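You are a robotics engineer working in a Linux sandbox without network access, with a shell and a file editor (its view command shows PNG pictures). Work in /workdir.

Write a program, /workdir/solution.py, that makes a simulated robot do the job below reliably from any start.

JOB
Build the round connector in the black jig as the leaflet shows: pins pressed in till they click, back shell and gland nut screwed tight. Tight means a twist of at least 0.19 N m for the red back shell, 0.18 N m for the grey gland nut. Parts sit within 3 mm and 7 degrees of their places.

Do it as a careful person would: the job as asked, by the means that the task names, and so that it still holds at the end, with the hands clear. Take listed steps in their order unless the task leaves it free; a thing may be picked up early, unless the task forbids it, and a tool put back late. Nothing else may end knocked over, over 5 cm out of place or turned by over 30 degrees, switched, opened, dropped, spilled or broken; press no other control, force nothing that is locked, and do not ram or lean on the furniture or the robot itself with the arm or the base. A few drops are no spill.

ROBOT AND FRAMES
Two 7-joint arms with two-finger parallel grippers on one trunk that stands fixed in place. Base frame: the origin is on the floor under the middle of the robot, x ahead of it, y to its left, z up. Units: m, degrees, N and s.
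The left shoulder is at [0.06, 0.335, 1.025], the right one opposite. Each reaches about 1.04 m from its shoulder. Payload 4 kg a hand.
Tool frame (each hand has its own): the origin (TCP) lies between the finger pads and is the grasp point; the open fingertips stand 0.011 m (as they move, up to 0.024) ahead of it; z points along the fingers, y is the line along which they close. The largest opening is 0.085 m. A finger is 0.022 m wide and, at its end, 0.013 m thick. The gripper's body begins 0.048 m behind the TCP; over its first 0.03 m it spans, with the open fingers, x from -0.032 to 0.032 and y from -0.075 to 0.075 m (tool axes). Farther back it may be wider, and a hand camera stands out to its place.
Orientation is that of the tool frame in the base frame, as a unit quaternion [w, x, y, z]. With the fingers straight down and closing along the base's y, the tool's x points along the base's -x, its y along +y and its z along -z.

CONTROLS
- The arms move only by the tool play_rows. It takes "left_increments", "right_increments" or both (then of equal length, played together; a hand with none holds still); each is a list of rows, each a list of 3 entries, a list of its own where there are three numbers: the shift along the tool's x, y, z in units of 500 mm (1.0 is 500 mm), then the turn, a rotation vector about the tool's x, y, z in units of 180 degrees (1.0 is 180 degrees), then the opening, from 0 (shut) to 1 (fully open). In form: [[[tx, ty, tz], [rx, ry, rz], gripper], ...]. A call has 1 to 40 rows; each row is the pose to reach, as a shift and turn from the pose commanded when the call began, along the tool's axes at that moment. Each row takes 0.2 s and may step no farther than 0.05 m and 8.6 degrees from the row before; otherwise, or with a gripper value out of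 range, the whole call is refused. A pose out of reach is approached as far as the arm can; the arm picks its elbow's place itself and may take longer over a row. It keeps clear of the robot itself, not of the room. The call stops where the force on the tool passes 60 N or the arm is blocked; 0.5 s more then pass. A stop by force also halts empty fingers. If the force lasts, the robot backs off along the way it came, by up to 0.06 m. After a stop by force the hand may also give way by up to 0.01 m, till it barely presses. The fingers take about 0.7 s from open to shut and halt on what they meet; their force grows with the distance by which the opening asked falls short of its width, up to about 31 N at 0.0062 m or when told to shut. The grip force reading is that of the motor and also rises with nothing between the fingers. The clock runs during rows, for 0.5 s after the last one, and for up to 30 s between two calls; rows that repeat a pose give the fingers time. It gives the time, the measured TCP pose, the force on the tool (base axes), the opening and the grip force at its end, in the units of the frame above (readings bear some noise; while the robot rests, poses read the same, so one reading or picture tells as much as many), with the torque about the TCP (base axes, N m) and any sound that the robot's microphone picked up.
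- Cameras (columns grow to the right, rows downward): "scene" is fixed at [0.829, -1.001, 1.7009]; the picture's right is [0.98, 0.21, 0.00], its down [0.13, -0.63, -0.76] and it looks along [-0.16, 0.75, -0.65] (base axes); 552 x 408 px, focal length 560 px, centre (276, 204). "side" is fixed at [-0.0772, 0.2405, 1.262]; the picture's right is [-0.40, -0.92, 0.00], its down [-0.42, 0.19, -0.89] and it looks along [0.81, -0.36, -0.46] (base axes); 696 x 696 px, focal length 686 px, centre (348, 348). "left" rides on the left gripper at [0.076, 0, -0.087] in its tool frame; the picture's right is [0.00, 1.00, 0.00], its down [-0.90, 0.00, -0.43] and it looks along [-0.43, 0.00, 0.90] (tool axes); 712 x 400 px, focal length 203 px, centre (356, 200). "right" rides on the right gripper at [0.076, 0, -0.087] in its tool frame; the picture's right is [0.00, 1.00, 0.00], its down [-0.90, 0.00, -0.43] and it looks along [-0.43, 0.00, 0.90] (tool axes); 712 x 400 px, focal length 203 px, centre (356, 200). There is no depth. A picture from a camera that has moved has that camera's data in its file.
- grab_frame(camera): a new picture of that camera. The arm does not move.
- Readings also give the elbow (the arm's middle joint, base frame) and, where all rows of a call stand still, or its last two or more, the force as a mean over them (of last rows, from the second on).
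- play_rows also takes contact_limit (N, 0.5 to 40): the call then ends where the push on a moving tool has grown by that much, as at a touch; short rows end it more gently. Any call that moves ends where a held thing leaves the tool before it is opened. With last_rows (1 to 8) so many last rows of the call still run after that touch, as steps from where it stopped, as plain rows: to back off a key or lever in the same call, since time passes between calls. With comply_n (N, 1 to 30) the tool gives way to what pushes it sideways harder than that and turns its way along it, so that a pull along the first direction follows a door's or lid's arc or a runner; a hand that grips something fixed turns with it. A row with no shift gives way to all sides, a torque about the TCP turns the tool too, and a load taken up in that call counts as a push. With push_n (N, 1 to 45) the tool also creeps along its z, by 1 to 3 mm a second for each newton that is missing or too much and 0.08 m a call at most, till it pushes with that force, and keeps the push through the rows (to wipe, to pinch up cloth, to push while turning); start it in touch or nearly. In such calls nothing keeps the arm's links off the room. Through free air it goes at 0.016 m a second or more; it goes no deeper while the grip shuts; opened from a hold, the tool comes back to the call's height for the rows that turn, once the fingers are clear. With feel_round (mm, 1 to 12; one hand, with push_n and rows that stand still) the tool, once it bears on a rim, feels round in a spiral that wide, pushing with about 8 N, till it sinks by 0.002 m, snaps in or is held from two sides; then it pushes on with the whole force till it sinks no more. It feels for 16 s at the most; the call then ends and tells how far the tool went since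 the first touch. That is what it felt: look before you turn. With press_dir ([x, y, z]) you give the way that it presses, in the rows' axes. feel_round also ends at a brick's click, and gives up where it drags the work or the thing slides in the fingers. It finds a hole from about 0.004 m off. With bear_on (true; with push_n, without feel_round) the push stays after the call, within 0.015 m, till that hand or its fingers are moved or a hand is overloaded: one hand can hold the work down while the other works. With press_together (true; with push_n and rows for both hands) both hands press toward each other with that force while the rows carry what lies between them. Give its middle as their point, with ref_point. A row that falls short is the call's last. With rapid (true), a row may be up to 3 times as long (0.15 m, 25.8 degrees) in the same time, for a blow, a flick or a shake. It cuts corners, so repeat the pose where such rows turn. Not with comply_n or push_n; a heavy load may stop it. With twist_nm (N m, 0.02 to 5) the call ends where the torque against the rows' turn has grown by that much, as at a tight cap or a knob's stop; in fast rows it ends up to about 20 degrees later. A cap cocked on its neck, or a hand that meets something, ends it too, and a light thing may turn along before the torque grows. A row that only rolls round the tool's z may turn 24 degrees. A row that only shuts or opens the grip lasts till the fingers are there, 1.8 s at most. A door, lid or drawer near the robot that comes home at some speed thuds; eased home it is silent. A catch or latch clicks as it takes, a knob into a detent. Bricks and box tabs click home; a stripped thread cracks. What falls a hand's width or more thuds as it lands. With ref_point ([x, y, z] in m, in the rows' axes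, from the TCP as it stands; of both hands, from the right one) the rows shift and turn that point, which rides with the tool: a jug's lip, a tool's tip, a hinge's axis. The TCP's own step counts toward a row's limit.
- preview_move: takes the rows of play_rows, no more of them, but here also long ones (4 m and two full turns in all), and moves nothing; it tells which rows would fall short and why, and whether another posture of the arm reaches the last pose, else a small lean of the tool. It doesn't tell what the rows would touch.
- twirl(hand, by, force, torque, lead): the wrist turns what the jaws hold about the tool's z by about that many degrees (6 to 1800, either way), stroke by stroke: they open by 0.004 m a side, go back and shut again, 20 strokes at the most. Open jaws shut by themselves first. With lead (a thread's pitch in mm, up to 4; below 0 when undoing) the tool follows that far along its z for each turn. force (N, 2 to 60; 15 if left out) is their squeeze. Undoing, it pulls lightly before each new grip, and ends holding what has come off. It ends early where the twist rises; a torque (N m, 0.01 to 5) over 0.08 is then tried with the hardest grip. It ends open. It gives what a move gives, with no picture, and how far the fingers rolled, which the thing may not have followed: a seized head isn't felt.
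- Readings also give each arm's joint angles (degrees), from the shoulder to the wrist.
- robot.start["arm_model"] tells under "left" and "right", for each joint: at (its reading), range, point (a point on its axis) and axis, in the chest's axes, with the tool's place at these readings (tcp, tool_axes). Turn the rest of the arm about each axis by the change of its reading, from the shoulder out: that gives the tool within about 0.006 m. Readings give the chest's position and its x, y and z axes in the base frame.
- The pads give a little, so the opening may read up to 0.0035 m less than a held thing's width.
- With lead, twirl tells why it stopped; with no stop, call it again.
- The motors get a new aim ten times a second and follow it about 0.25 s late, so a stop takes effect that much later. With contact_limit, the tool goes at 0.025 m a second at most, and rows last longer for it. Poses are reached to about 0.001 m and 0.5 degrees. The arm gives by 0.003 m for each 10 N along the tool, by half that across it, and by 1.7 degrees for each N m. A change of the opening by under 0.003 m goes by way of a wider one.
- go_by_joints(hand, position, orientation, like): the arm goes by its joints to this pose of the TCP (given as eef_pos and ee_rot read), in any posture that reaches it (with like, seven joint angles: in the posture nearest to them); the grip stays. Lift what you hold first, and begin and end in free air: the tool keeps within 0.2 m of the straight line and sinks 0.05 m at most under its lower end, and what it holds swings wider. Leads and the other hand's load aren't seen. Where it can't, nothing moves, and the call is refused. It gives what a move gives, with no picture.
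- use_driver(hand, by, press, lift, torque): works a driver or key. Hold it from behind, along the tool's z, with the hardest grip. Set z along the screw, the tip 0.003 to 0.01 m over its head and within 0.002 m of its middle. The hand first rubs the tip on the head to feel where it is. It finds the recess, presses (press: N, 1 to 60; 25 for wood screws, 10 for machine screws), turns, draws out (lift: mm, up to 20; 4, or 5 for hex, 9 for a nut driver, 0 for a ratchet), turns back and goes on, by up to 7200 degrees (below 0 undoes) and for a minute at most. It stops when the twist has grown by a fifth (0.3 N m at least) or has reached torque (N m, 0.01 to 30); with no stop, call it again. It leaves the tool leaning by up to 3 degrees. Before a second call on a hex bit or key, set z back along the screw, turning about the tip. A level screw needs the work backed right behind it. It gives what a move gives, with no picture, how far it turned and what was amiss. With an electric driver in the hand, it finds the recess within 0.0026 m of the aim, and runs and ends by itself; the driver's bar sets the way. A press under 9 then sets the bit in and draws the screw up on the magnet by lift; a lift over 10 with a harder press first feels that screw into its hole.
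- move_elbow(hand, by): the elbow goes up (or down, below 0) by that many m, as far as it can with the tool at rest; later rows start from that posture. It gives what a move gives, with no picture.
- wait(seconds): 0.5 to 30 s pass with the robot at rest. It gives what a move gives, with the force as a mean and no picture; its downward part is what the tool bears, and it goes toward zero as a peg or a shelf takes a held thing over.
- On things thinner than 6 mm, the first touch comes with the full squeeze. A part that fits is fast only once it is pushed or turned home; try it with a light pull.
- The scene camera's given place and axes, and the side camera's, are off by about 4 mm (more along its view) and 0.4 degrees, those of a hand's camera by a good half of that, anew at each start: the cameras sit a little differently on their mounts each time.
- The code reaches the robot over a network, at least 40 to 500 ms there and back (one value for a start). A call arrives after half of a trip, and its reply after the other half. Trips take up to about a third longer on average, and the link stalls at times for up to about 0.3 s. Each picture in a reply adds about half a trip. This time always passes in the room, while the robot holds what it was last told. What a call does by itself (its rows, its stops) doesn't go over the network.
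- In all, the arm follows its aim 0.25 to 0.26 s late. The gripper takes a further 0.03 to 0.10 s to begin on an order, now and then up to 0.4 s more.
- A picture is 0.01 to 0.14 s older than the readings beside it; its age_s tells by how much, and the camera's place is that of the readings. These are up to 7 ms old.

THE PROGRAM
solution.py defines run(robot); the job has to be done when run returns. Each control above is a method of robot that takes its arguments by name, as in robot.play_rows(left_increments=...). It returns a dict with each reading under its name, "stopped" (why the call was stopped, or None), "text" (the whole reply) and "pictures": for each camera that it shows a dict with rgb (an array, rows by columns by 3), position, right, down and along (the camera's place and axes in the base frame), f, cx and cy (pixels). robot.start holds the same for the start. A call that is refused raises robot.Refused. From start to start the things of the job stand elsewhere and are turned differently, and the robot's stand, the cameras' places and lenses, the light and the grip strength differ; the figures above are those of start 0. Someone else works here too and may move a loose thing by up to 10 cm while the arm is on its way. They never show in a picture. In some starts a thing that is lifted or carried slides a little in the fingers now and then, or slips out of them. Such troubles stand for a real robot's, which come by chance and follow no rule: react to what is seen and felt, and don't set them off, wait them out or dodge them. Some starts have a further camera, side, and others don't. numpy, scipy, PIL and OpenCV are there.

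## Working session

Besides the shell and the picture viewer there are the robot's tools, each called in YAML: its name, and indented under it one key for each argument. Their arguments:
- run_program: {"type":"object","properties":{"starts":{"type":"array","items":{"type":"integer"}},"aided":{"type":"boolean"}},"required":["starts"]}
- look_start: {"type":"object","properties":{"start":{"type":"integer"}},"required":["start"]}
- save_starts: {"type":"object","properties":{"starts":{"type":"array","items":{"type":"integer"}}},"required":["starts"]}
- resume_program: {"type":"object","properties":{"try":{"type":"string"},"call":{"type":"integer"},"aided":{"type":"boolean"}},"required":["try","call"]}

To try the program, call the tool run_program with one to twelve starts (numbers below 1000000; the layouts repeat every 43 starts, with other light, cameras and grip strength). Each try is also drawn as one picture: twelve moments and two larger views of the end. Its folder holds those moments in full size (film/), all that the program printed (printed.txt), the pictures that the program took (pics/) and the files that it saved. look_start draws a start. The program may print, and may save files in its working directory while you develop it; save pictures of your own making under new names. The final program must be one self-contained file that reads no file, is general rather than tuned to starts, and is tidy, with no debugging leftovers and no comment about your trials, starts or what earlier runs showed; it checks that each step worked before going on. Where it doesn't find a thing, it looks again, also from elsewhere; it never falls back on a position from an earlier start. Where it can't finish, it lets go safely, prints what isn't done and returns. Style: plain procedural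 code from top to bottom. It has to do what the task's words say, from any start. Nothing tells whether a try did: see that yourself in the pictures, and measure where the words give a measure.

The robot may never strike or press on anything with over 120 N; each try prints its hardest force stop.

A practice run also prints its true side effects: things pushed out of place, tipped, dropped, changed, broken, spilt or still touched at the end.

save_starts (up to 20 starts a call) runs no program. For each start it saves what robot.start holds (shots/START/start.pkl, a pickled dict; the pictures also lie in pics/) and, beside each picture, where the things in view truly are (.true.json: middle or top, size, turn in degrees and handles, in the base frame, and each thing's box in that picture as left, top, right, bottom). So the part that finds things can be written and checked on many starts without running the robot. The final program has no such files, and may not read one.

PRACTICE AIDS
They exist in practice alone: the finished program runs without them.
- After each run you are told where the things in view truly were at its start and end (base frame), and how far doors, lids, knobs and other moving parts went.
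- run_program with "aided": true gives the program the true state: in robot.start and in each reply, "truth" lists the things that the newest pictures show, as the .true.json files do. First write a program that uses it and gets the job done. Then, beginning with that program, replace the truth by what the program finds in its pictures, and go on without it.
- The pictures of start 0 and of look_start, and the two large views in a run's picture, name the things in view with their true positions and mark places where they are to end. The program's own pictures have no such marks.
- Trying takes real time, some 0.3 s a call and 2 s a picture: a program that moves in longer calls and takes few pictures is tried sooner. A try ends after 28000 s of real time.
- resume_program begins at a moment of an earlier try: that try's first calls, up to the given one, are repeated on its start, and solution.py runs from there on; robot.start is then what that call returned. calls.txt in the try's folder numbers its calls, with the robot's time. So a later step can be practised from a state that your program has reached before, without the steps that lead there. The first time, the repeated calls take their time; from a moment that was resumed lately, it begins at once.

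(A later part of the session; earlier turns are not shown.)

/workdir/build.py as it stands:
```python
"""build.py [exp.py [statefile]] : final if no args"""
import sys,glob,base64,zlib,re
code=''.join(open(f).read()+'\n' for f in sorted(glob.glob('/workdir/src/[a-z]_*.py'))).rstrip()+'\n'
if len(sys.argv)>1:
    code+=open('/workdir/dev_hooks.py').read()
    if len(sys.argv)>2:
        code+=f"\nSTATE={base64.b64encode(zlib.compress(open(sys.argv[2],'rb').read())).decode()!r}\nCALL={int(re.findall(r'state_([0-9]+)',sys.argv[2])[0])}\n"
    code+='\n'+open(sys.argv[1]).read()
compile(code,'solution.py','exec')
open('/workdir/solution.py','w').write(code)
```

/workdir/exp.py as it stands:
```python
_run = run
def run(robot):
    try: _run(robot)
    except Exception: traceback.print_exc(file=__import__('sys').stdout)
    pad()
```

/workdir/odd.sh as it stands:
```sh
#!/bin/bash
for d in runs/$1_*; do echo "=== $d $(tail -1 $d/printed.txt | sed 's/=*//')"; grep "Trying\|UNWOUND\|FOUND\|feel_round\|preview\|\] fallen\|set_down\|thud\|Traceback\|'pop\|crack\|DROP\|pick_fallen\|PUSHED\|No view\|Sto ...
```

```bash
cd /workdir; ./odd.sh 043 170; for d in runs/043_*; do echo $d snaps $(grep -c "snap'" $d/printed.txt) tight $(grep -c "torque asked" $d/printed.txt); done; grep -h twirl runs/043_start3074/printed.txt | cut -c1-330
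```

```text
=== runs/043_start3059  built 12 t 976.5
[241 493s] set_down back (663.7 -36.3 739.7 y0.0 t0.0) lean 20
[285 681s] set_down seal (638.7 -61.3 739.7 y-0.0 t0.0) lean 20
[304 722s] play_rows 'it sank and bears again, or is held from two sides', 'the right tool went since the first touch': '[-0.0027, -0.0022, -0.0118]', 'push': "{'push_n':
[332 772s] set_down ring (638.7 -61.3 739.7 y-20.0 t0.0) lean 20
=== runs/043_start3063  built 12 t 811.3
=== runs/043_start3065  built 12 t 937.6
[200 379s] set_down spacer (656.3 268.7 739.9 y-40.0 t0.0) lean 30
[238 458s] set_down back (681.3 318.7 739.9 y-20.0 t0.0) lean 51
[278 650s] set_down seal (506.3 68.7 739.9 y40.0 t0.0) lean 0
[325 741s] set_down ring (506.3 68.7 739.9 y20.0 t0.0) lean 20
=== runs/043_start3068  built 12 t 1021.8
Trying again: the arm was stopped on its way: the held thing left the tool
[78 217s] fallen insert (518.3 -102.0 740.1 y-172.6 t0.5) q 0.73 colour 0.75 ERR [-0.3 -0.7  0.1] tilt 0 dyaw 0.4
[78 217s] FOUND insert (518.5 -101.9 739.9 y-172.6 t0.0) ERR [-0.2 -0.7 -0.1] tilt 0 dyaw 0.4
Trying again: the arm was stopped on its way: the held thing left the tool
[108 320s] fallen insert (534.4 -28.0 740.2 y-139.4 t0.4) q 0.76 colour 0.75 ERR [-0.4 -0.3  0.2] tilt 0 dyaw -0.4
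[108 320s] FOUND insert (534.5 -27.8 739.9 y-139.3 t0.0) ERR [-0.3 -0.2 -0.1] tilt 0 dyaw -0.3
[294 649s] set_down back (403.8 26.2 739.9 y60.0 t0.0) lean 60
=== runs/043_start3069  built 12 t 1140.4
Trying again: the arm was stopped on its way: the held thing left the tool
[43 155s] fallen shell (713.8 -71.9 740.9 y59.8 t1.1) q 0.61 colour 0.88 ERR [-0.4 -0.2  0.9] tilt 0 dyaw -0.2
[43 155s] FOUND shell (713.6 -72.3 739.9 y59.5 t0.0) ERR [-0.4 -0.3 -0.1] tilt 0 dyaw -0.5
[60 222s] set_down shell (596.3 196.2 739.9 y80.0 t0.0) lean 20
Trying again: the arm was stopped on its way: the held thing left the tool
[91 298s] fallen shell (634.5 160.0 740.4 y56.5 t0.7) q 0.54 colour 0.86 ERR [ 0.3 -0.1  0.4] tilt 0 dyaw 0.5
[91 298s] FOUND shell (634.2 159.8 739.9 y56.6 t0.0) ERR [ 0.2 -0.2 -0.1] tilt 0 dyaw 0.6
[299 672s] set_down back (646.3 146.2 739.9 y-40.0 t0.0) lean 40
[371 910s] set_down ring (646.3 146.2 739.9 y-0.0 t0.0) lean 40
[414 990s] set_down nut (646.3 146.2 739.9 y-20.0 t0.0) lean 10
=== runs/043_start3071  built 12 t 902.3
[208 395s] set_down spacer (571.2 261.2 739.8 y60.0 t0.0) lean 10
[247 482s] set_down back (421.2 111.2 739.8 y20.0 t0.0) lean -1
[319 709s] set_down ring (471.2 36.2 739.8 y20.0 t0.0) lean 0
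=== runs/043_start3072  built 12 t 938.8
[259 615s] set_down seal (616.3 313.7 739.6 y20.0 t0.0) lean 30
[300 702s] set_down ring (616.3 313.7 739.6 y0.0 t0.0) lean 30
[345 790s] set_down nut (466.3 113.7 739.6 y-20.0 t0.0) lean 20
=== runs/043_start3074  built 12 t 802.0
=== runs/043_start3077  built 12 t 787.7
=== runs/043_start3078  built 12 t 963.9
[32 125s] set_down shell (412.2 109.7 739.7 y60.0 t0.0) lean -1
[223 478s] set_down spacer (712.2 -165.3 739.7 y40.0 t0.0) lean 20
[264 547s] set_down back (737.2 -165.3 739.7 y-0.0 t0.0) lean 20
[358 811s] set_down nut (712.2 -165.3 739.7 y0.0 t0.0) lean 21
=== runs/043_start3081  built 12 t 1032.7
Trying again: the arm was stopped on its way: the held thing left the tool
[120 268s] fallen brass 1 (564.9 -45.9 801.8 y-137.4 t142.0) q 0.10 colour 0.16 ERR [  -0.6 -102.6   33. ] tilt 87 dyaw -0.0
[136 327s] fallen brass 1 (518.1 44.6 744.3 y-0.4 t88.7) q 0.75 colour 0.90 ERR [-0.4 -0.6  1. ] tilt 87 dyaw 0.0
[136 327s] FOUND brass 1 (518.1 44.7 743.1 y-0.7 t88.0) ERR [-0.4 -0.6  0.2] tilt 87 dyaw 0.0
[138 364s] pick_fallen brass 1 True right cost 2.0 yaw -91 lean 0 open 0.075 slide 0 [] [ 31.  57. -13.  65.  13.  60.  44.]
[152 392s] set_down brass 1 (407.3 24.1 743.1 y-0.7 t88.0) lean 0
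[160 410s] fallen brass 1 (405.1 24.1 743.4 y-0.6 t87.2) q 0.78 colour 0.92 ERR [-0.4 -0.3  1. ] tilt 87 dyaw 0.0
[160 410s] FOUND brass 1 (405.0 24.1 743.1 y-0.7 t88.0) ERR [-0.5 -0.3  0.2] tilt 87 dyaw 0.0
[162 437s] pick_fallen brass 1 True right cost 3.2 yaw 179 lean -30 open 0.024 slide 0 [(-93, 58)] [ 33.  65.   3.  52. -18.  89. -28.]
[350 858s] play_rows {'the right tool went since the first touch': '[0.0004, 0.0, -0.0004]', 'push': "{'push_n': 10, 'feel_round': 4} z871.9"} [-4.0, 1.2, 8.8] w 0.0291
=== runs/043_start3089  built 12 t 1014.8
Trying again: the shell slipped out of the fingers
[48 160s] fallen shell (371.2 96.7 739.9 y-153.5 t0.7) q 0.65 colour 0.85 ERR [ 0.5 -0.3 -0.1] tilt 0 dyaw -0.5
[48 160s] FOUND shell (371.5 96.8 739.6 y-153.4 t0.0) ERR [ 0.5 -0.2 -0.4] tilt 0 dyaw -0.4
[240 546s] set_down back (563.8 241.2 739.6 y-40.0 t0.0) lean 30
[275 722s] set_down seal (613.8 191.2 739.6 y0.0 t0.0) lean 10
[342 847s] set_down nut (413.8 141.2 739.6 y60.0 t0.0) lean 1
runs/043_start3059 snaps 5 tight 4
runs/043_start3063 snaps 5 tight 4
runs/043_start3065 snaps 5 tight 4
runs/043_start3068 snaps 5 tight 4
runs/043_start3069 snaps 5 tight 4
runs/043_start3071 snaps 5 tight 4
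runs/043_start3072 snaps 5 tight 4
runs/043_start3074 snaps 5 tight 4
runs/043_start3077 snaps 5 tight 4
runs/043_start3078 snaps 5 tight 4
runs/043_start3081 snaps 5 tight 4
runs/043_start3089 snaps 5 tight 4
[217 529s] twirl {'fingers rolled': '1030.0', 'strokes': '6'} [0.9, 0.2, -0.9] w 0.0724
[218 552s] twirl {'stopped': 'the twist at the wrist rose to the torque asked for', 'fingers rolled': '41.0', 'strokes': '2'} [0.1, -0.3, 0.7] w 0.0728
[219 563s] twirl {'stopped': 'the twist at the wrist rose to the torque asked for', 'fingers rolled': '2.0', 'strokes': '2'} [-0.1, 0.3, -0.6] w 0.0733
[288 756s] twirl {'fingers rolled': '960.0', 'strokes': '6'} [0.4, 0.0, 0.1] w 0.0609
[289 782s] twirl {'stopped': 'the twist at the wrist rose to the torque asked for', 'fingers rolled': '119.0', 'strokes': '3'} [-0.7, -0.9, 0.4] w 0.0609
[290 794s] twirl {'stopped': 'the twist at the wrist rose to the torque asked for', 'fingers rolled': '9.0', 'strokes': '2'} [-0.2, -0.2, -0.4] w 0.0609
```

```bash
cd /workdir && python build.py && python -c "import solution; print('ok', hasattr(solution,'run'))" && wc -l solution.py && awk 'length>120' solution.py | wc -l && grep -n -i -E "debug|truth|dev_|open\(|imwrite|pickle|\.save|TODO|trial|start 0|run 0" solution.py | head -20
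```

```text
ok True
2147 solution.py
0
```

```bash
cd /workdir && sed -n 1,420p solution.py
```

```text
"""Build the round connector in the black jig, in the order of the leaflet.

Every part is found in the pictures, measured closely with a hand camera, picked up,
measured again in the hand, set into its place by feel and checked before the next one.
Units are m, degrees and N. A pose is a 4 x 4 matrix; a part's frame has its origin in the
middle of its foot and z up.
"""
import cv2
import numpy as np
from scipy.ndimage import gaussian_filter, gaussian_filter1d
from scipy.spatial.transform import Rotation

HANDS = ("left", "right")
UP = np.array([0.0, 0.0, 1.0])
S = {}  # what the program knows of the robot and the bench


class Trouble(Exception):
    """A step did not work."""


class Lost(Trouble):
    """A search of the whole bench did not find a part."""


# ---------------------------------------------------------------- poses

def frame(p=(0, 0, 0), R=None):
    T = np.eye(4)
    T[:3, 3] = p
    if R is not None:
        T[:3, :3] = R
    return T


def turn(axis, angle):
    return Rotation.from_euler(axis, angle, degrees=True).as_matrix()


def upright(p, yaw):
    return frame(p, turn("z", yaw))


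def tool_pose(p, yaw, lean=0.0):
    """Fingers down, turned by yaw; lean swings the camera's side of the hand upward."""
    return frame(p, turn("z", yaw) @ np.diag([-1.0, 1.0, -1.0]) @ turn("y", lean))


def shifted(T, d):
    return frame(T[:3, 3] + np.asarray(d, float), T[:3, :3])


def nudged(T, v):
    """T after a shift v[:3] and a turn v[3:] (radians), both in its own axes."""
    return T @ frame(v[:3], Rotation.from_rotvec(v[3:6]).as_matrix())


def carry(T, X):
    return X @ T[:3, :3].T + T[:3, 3]


def heading(T):
    """Yaw of a part or of the tool, read from its y axis."""
    return np.degrees(np.arctan2(-T[0, 1], T[1, 1]))


def leaning(T):
    """The tool's lean, as tool_pose takes it."""
    return np.degrees(np.arctan2(T[2, 0], -T[2, 2]))


def tilt_of(pose):
    """How far a part is from standing upright."""
    return np.degrees(np.arccos(np.clip(pose[2, 2], -1, 1)))


def wrap(angle, period=360.0):
    return (angle + period / 2) % period - period / 2


def along(angle):
    return np.array([np.cos(np.radians(angle)), np.sin(np.radians(angle)), 0.0])


def bearing(d):
    return np.degrees(np.arctan2(d[1], d[0]))


def apart(A, B):
    """Level distance between two poses."""
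    return float(np.linalg.norm(A[:2, 3] - B[:2, 3]))


# ---------------------------------------------------------------- the hand

CAMERA_AXES = np.array([[0.0, -0.9027, -0.4303], [1.0, 0.0, 0.0], [0.0, -0.4303, 0.9027]])
CAMERA = frame((0.0757, 0.0, -0.087), Rotation.from_matrix(CAMERA_AXES).as_matrix())
FULL_OPENING = 0.085


def fingertip(width):
    """How far the fingertips stand ahead of the TCP at this opening."""
    return np.sqrt(0.0575 ** 2 - (width / 2 - 0.0055) ** 2) - 0.0331


def box_corners(xs, ys, zs):
    return np.array([(x, y, z) for x in xs for y in ys for z in zs])



# ---------------------------------------------------------------- the parts

# Colour steps, seen going from outside an edge to inside it; ANY takes a step of any kind.
LIGHT, RED, WARM, GREEN, ANY = np.array([(.3, .5, .2), (1, 0, 0), (.7, 0, -.7), (-.7, .7, 0), (0, 0, 0)])
HOLES = [0.0145 * along(90 + 72 * k) for k in range(5)]  # the first takes the earth pin
FLANGE = [(.0298, -.0298), (.0298, .0298), (-.0298, .0298), (-.0298, -.018), (-.018, -.0298)]


def edge(points, tangents, step):
    return np.column_stack([points, tangents, np.tile(step, (len(points), 1))])


def arc(r, z, step, centre=(0, 0), start=0, end=360, n=32):
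    angles = start + (np.arange(n) + 0.5) / n * (end - start)
    points = [(centre[0], centre[1], z) + r * along(a) for a in angles]
    return edge(points, [along(a + 90) for a in angles], step)


def line(p, q, step, n=14):
    p, d = np.array(p, float), np.subtract(q, p)
    return edge(p + np.outer((np.arange(n) + 0.5) / n, d), np.tile(d / np.linalg.norm(d), (n, 1)), step)


def polygon(corners, z, step, gap, spacing=0.004):
    """The sides of a level polygon, leaving a gap at each corner."""
    corners = np.array([(x, y, z) for x, y in corners])
    sides = []
    for p, q in zip(corners, np.roll(corners, -1, axis=0)):
        length = np.linalg.norm(q - p)
        trim = (q - p) * gap / length
        sides.append(line(p + trim, q - trim, step, max(6, int(length / spacing))))
    return np.vstack(sides)


def belt(r, z, slope, step, phase):
    """Points round a thing at this height, with the normals of its surface."""
    outward = np.array([along(a) for a in phase + np.arange(0, 360, 6)])
    return edge(r * outward + z * UP, np.cos(slope) * outward + np.sin(slope) * UP, step)


def wall(r, bottom, top, step, n=10):
    return [belt(r, z, 0, step, 3 * k) for k, z in enumerate(np.linspace(bottom + 0.002, top - 0.002, n))]


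def dome(r, z, across, up, step):
    """A rounded edge that runs from radius r at height z that far in and up."""
    return [belt(r - across * (1 - np.cos(a)), z + up * np.sin(a), np.arctan(across * np.tan(a) / up), step, 3 * k)
            for k, a in enumerate(np.linspace(0.1, 1.2, 9))]


# The sharp edges that a hand camera sees on each kind of thing.
EDGES = {
    "jig": [polygon([(.046, -.046), (.046, .046), (-.046, .046), (-.046, -.046)], .030, -LIGHT, .007),
            arc(.0045, .031, WARM, (-.035, -.035))],
    "shell": [polygon(FLANGE, .026, ANY, .002), arc(.002, .026, WARM, (-.0214, -.0214), n=20),
              arc(.023, .0378, -LIGHT, start=-55, end=235, n=20), arc(.025, .0378, ANY, n=20)]
             + [arc(.002, .026, -LIGHT, (x * .0242, y * .0242), n=16) for x, y in ((1, 1), (1, -1), (-1, 1))],
    "insert": [arc(.0226, .026, RED, start=-55, end=235), line((-.01, -.019, .026), (.01, -.019, .026), RED, 8),
               arc(.00715, .026, GREEN, HOLES[0], n=20), arc(.00415, .0255, -RED, HOLES[0], n=14)]
              + [arc(.0033, .0255, -RED, hole, n=14) for hole in HOLES[1:]],
    "earth": [arc(.0052, .0655, ANY, n=24), arc(.0022, .066, ANY, n=12), arc(.0054, .046, GREEN, n=20),
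              arc(.0037, .003, ANY, n=16)],
    "brass": [arc(.0044, .063, WARM, n=24), arc(.0023, .063, -RED, n=12), arc(.0047, .043, ANY, n=20),
              arc(.003, .0025, ANY, n=16)],
    "spacer": [arc(.0225, .012, LIGHT)] + [arc(.0062, .012, -LIGHT, hole, n=16) for hole in HOLES],
    "back": [arc(.0296, .050, WARM), arc(.0114, .0753, -RED), arc(.015, .0753, RED)],
    "seal": [arc(.0109, .022, ANY), arc(.0062, .022, -LIGHT, n=20), arc(.0109, .0008, -LIGHT)],
    "ring": [arc(.0149, .0115, WARM), arc(.0112, .0115, -WARM), arc(.0149, 0, WARM)],
    "nut": [arc(.0081, .0262, ANY, n=64), arc(.0204, 0, ANY)],
}
EDGES = {kind: np.vstack(edges) for kind, edges in EDGES.items()}

# The round sides, whose outline depends on where the camera is.
SIDES = {
    "earth": wall(.0037, .002, .046, ANY, 6) + wall(.0054, .046, .066, GREEN),
    "brass": wall(.003, .002, .043, ANY, 6) + wall(.0047, .043, .063, WARM),
    "back": wall(.0292, 0, .050, WARM),
    "seal": wall(.011, 0, .022, -LIGHT),
    "nut": wall(.0204, 0, .017, ANY, 3) + dome(.0204, .017, .0095, .0113, ANY),
}
SIDES = {kind: np.vstack(sides) for kind, sides in SIDES.items()}

# What a fallen part may show besides: the edges of its underside, and more of its sides.
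UNDERSIDES = {
    "shell": [polygon(FLANGE, .020, ANY, .002), arc(.025, 0, LIGHT), arc(.022, 0, -LIGHT)],
    "insert": [arc(.0226, 0, RED, start=-55, end=235), line((-.01, -.019, 0), (.01, -.019, 0), RED, 8),
               arc(.004, 0, -RED, HOLES[0], n=14)] + [arc(.0033, 0, -RED, hole, n=14) for hole in HOLES[1:]],
    "spacer": [arc(.0225, 0, LIGHT)] + [arc(.0062, 0, -LIGHT, hole, n=16) for hole in HOLES],
    "back": [arc(.0292, 0, WARM), arc(.026, 0, -RED)],
    "seal": [arc(.0062, 0, -LIGHT, n=20)],
    "ring": [arc(.0112, 0, -WARM)],
    "nut": [arc(.016, 0, -LIGHT)],
}
FLANKS = {
    "shell": wall(.025, 0, .020, ANY, 5) + wall(.025, .026, .038, ANY, 3),
    "insert": wall(.0225, 0, .026, RED),
    "spacer": wall(.0225, 0, .012, WARM, 5),
    "back": wall(.015, .064, .076, WARM, 4),
    "ring": wall(.0149, 0, .0115, WARM, 5),
    "nut": wall(.0204, 0, .017, ANY, 6),
}

# Each kind as a stack of cylinders: radius, bottom and top.
BODIES = {
    "jig": [(.046, 0, .030)],
    "shell": [(.025, 0, .0378), (.030, .020, .026)],
    "insert": [(.019, 0, .0255)],
    "earth": [(.0037, 0, .046), (.0052, .046, .0655)],
    "brass": [(.003, 0, .043), (.0046, .043, .063)],
    "spacer": [(.0225, 0, .012)],
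    "back": [(.029, 0, .050), (.015, .050, .0753)],
    "seal": [(.0108, 0, .022)],
    "ring": [(.0149, 0, .0115)],
    "nut": [(.0205, 0, .018), (.014, .018, .026)],
}

# Square bodies: half the length, half the width, and the height.
BLOCKS = {"jig": [(.046, .046, .031), (.068, .010, .006)], "shell": [(.030, .030, .026)], "rack": [(.085, .022, .050)]}

for kind in set(EDGES) - {"jig"}:
    EDGES["fallen " + kind] = np.vstack([EDGES[kind]] + UNDERSIDES.get(kind, []))
    SIDES["fallen " + kind] = np.vstack([SIDES.get(kind, np.empty((0, 9)))] + FLANKS.get(kind, []))
    BODIES["fallen " + kind] = BODIES[kind]

# A fallen pin shows its whole length and its round tip against the bench.
EDGES["fallen earth"] = np.vstack([arc(.0052, .0655, ANY, n=24), arc(.0054, .049, ANY, n=20)])
EDGES["fallen brass"] = np.vstack([arc(.0044, .063, WARM, n=24), arc(.0023, .063, -RED, n=12),
                                   arc(.0047, .043, ANY, n=20)])
SIDES["fallen earth"] = np.vstack(wall(.0037, .002, .046, WARM, 14) + wall(.0054, .047, .066, GREEN)
                                  + dome(.0037, .0037, .0037, -.0037, WARM))
SIDES["fallen brass"] = np.vstack(wall(.003, .002, .043, WARM, 14) + wall(.0047, .043, .063, WARM)
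                                  + dome(.003, .003, .003, -.003, WARM))

# The turn after which a thing looks the same again; round things are left out.
PERIOD = {"jig": 360, "shell": 360, "insert": 360, "spacer": 72}


def kind_of(name):
    return name.split()[0]


def height_of(kind):
    return max(top for _, _, top in BODIES[kind])


def heights(kind, pose):
    """The heights of the lowest and the highest point of a part."""
    ends = [pose[2, 3] + z * pose[2, 2] + side * r * np.hypot(pose[2, 0], pose[2, 1])
            for r, bottom, top in BODIES[kind] for z in (bottom, top) for side in (1, -1)]
    ends = np.r_[ends, carry(pose, EDGES["fallen " + kind][:, :3])[:, 2]]
    return ends.min(), ends.max()

# ---------------------------------------------------------------- pictures

def make_view(camera, picture, reading):
    """A picture with its camera's pose; for a hand camera also the tool's pose and opening."""
    axes = np.array([picture["right"], picture["down"], picture["along"]], float).T
    pose = frame(picture["position"], Rotation.from_matrix(axes).as_matrix())
    view = {"camera": camera, "rgb": np.asarray(picture["rgb"], np.float32)[..., :3], "pose": pose,
            "f": picture["f"], "centre": np.array([picture["cx"], picture["cy"]]) - 0.5}
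    view["clear"] = np.ones(view["rgb"].shape[:2], np.float32)
    if camera in HANDS:
        seen = (pose @ np.linalg.inv(CAMERA))[:3, 3] - np.array(reading[camera + "_eef_pos"])
        S["offsets"][camera].append(seen)
        view["pose"] = shifted(pose, -np.median(S["offsets"][camera], axis=0))
        view["tool"] = view["pose"] @ np.linalg.inv(CAMERA)
        mask_hand(view, reading[camera + "_width"])
    return view


def camera_pose(view, mount=None):
    if view["camera"] not in HANDS:
        return view["pose"]
    return nudged(view["pose"], S["mount"][view["camera"]] if mount is None else mount)


def project(view, X, mount=None):
    """Pixels of base points; those behind the camera land far outside."""
    T = camera_pose(view, mount)
    q = (X - T[:3, 3]) @ T[:3, :3]
    return q[..., :2] / np.maximum(q[..., 2:], 1e-4) * view["f"] + view["centre"]


def sample(image, uv):
    uv = np.clip(uv, -9, 2000).astype(np.float32)
    flat = uv.reshape(-1, 1, 2) if uv.ndim != 3 else uv
    out = cv2.remap(image, flat[..., 0], flat[..., 1], cv2.INTER_LINEAR)
    return out.reshape(uv.shape[:-1] + image.shape[2:])


def mask_hand(view, width):
    """Blank the pixels that show the hand itself."""
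    tip, y = fingertip(width), width / 2
    for side in (1, -1):
        for box in (((-0.012, 0.012), (y, y + 0.017), (tip - 0.040, tip + 0.001)),
                    ((-0.020, 0.020), (y, y + 0.036), (tip - 0.058, tip - 0.034)),
                    ((-0.022, 0.022), (0.0, 0.080), (-0.080, -0.046)),
                    ((-0.018, 0.018), (y + 0.02, 0.080), (-0.080, tip - 0.036))):
            corners = box_corners(*box) * (1, side, 1)
            uv = np.round(project(view, carry(view["tool"], corners))).astype(np.int32)
            cv2.fillConvexPoly(view["clear"], cv2.convexHull(uv), 0.0)


# ---------------------------------------------------------------- finding things by colour

def ramp(x, low, high):
    return np.clip((x - low) / (high - low), 0, 1)


def colour_maps(view):
    """How well each pixel fits each colour, judged against the blue of the bench."""
    if "maps" not in view:
        log = np.log(view["rgb"] + 4)
        blue = (log[..., 2] - log[..., 0] > 0.3) & (log[..., 2] - log[..., 1] > 0.08) & (log[..., 2] > 4.3)
        if blue.mean() < 0.005:
            view["clear"] = view["clear"] * 0
            blue[:] = True
        log = log - np.median(log[blue], axis=0)
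        g, a, b = log[..., 1], log[..., 0] - log[..., 1], log[..., 2] - log[..., 1]
        view["maps"] = {
            "bench": ramp(a - b, 0.2, 0.1) * ramp(g, -0.9, -0.6),
            "black": ramp(g, -0.5, -0.8) * ramp(np.abs(a - 0.15), 0.45, 0.3) * ramp(b, -0.6, -0.4),
            "orange": ramp(a, 0.5, 0.7) * ramp(b, -0.35, -0.5),
            "red": ramp(a, 0.5, 0.75) * ramp(b, -0.45, -0.3),
            "yellow": ramp(b, -0.35, -0.6) * ramp(a, 0.05, 0.2) * ramp(a, 0.7, 0.55),
            "green": ramp(a, -0.1, -0.35) * ramp(b, -0.3, -0.5),
            "white": ramp(g, 0.1, 0.25) * ramp(a - b, 0.26, 0.36) * ramp(a - b, 0.75, 0.6),
            "paper": ramp(g, -0.2, 0.05) * ramp(a - b, 0.3, 0.4) * ramp(a - b, 0.75, 0.6),
            "grey": ramp(a - b, 0.12, 0.22) * ramp(a - b, 0.6, 0.45) * ramp(g, -0.8, -0.55),
            "dark": ramp(g, -0.15, -0.5),
        }
    return view["maps"]


def floor_plan(centre, half, cell):
    xs = np.arange(centre[0] - half[0], centre[0] + half[0], cell)
    ys = np.arange(centre[1] - half[1], centre[1] + half[1], cell)
    x, y = np.meshgrid(xs, ys)
    return {"points": np.dstack([x, y, 0 * x]), "cell": cell, "layers": {}}


def layer(plan, views, colour, z, best=False):
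    """A colour's map over the level plane at z: the views' mean, or the most that any shows."""
    key = (colour, z, best)
    if key not in plan["layers"]:
        X = plan["points"] + z * UP
        total, weights, most = 0.0, 0.0, 0.0
        for view in views:
            maps = colour_maps(view)
            uv = project(view, X)
            ray = camera_pose(view)[:3, 3] - X
            clear = sample(view["clear"], uv)
            weight = clear * np.minimum(view["f"] * np.maximum(ray[..., 2], 0) / (ray ** 2).sum(-1), 700)
            value = sample(maps[colour], uv)
            total, weights, most = total + weight * value, weights + weight, np.maximum(most, clear * value)
        plan["layers"][key] = (most if best else total / (weights + 10)).astype(np.float32)
    return plan["layers"][key]


def band(r0, r1):
    r, a = np.meshgrid(np.linspace(r0, r1, 8), np.radians(np.arange(0, 360, 5)))
    return np.column_stack([(r * np.cos(a)).ravel(), (r * np.sin(a)).ravel()])


def strip(xs, ys):
    return np.array([(x, y) for x in xs for y in ys])


# Each entry: colour, height, whether one view is enough, where on the thing, weight.
LOOKS = {
    "jig": [("black", 0.028, False, band(0.010, 0.042), 0.8), ("bench", 0.028, True, band(0.070, 0.076), 0.2)],
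    "back": [("red", 0.040, False, band(0.005, 0.027), 0.8), ("bench", 0.040, True, band(0.035, 0.040), 0.2)],
    "insert": [("orange", 0.022, False, band(0.003, 0.020), 0.8), ("bench", 0.022, True, band(0.027, 0.032), 0.2)],
    "spacer": [("white", 0.012, False, band(0.0, 0.007), 0.5), ("white", 0.012, False, band(0.008, 0.021), 0.4),
               ("bench", 0.012, True, band(0.027, 0.032), 0.6), ("white", 0.012, False, band(0.027, 0.034), -0.5),
               ("bench", 0.010, False, band(0.0, 0.020), -0.3)],
    "ring": [("yellow", 0.009, False, band(0.011, 0.015), 1.0), ("bench", 0.010, True, band(0.020, 0.025), 0.3),
             ("yellow", 0.009, False, band(0.020, 0.026), -0.5)],
    "shell": [("grey", 0.026, False, band(0.024, 0.030), 0.7), ("dark", 0.026, False, band(0.0, 0.016), 0.4),
              ("bench", 0.026, True, band(0.045, 0.049), 0.3), ("grey", 0.026, False, band(0.044, 0.052), -0.4),
              ("bench", 0.026, False, band(0.022, 0.029), -0.4)],
    "nut": [("grey", 0.022, False, band(0.010, 0.018), 0.5), ("dark", 0.026, False, band(0.0, 0.005), 0.3),
            ("bench", 0.022, True, band(0.025, 0.030), 0.4), ("grey", 0.022, False, band(0.026, 0.032), -0.4),
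            ("bench", 0.018, False, band(0.0, 0.017), -0.4)],
    "seal": [("black", 0.014, False, band(0.0, 0.009), 0.7), ("bench", 0.014, True, band(0.016, 0.021), 0.4),
             ("black", 0.014, False, band(0.020, 0.028), -0.7)],
    "earth": [("green", 0.062, False, band(0.0, 0.005), 1.0), ("green", 0.062, False, band(0.011, 0.018), -1.0)],
    "brass": [("yellow", 0.062, False, band(0.0, 0.005), 1.0), ("yellow", 0.062, False, band(0.011, 0.018), -1.0)],
    "rack": [("bench", 0.040, False, strip(np.linspace(-0.08, 0.08, 40), (-0.015, 0, 0.015)), -0.5),
             ("yellow", 0.060, False, strip((-0.068, -0.034, 0.034, 0.068), (-0.002, 0, 0.002)), 1.0)],
    "leaflet": [("paper", 0.010, False, strip(np.linspace(-0.2, 0.2, 50), (-0.089,)), 0.3),
                ("paper", 0.090, False, strip(np.linspace(-0.2, 0.2, 50), (-0.043,)), 0.2),
                ("paper", 0.170, False, strip(np.linspace(-0.2, 0.2, 50), (0.003,)), 0.2),
                ("bench", 0.0, True, strip(np.linspace(-0.2, 0.2, 50), (-0.105, -0.112)), 0.3),
                ("bench", 0.010, True, strip(np.linspace(-0.2, 0.2, 50), (-0.089,)), -0.3),
                ("bench", 0.010, True, strip((-0.225, -0.217, 0.217, 0.225), (-0.089,)), 0.15),
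                ("bench", 0.010, True, strip((-0.203, -0.195, 0.195, 0.203), (-0.089,)), -0.15)],
}


def score_map(plan, views, kind, yaw=0.0):
    score = 0.0
    for colour, height, best, where, weight in LOOKS[kind]:
        cells = np.round(where @ turn("z", yaw)[:2, :2].T / plan["cell"]).astype(int)
        n = np.abs(cells).max()
        kernel = np.zeros((2 * n + 1, 2 * n + 1), np.float32)
        np.add.at(kernel, (cells[:, 1] + n, cells[:, 0] + n), weight / len(cells))
        image = layer(plan, views, colour, S["bench"] + height, best)
        score = score + cv2.filter2D(image, -1, kernel, borderType=cv2.BORDER_CONSTANT)
    return score
```

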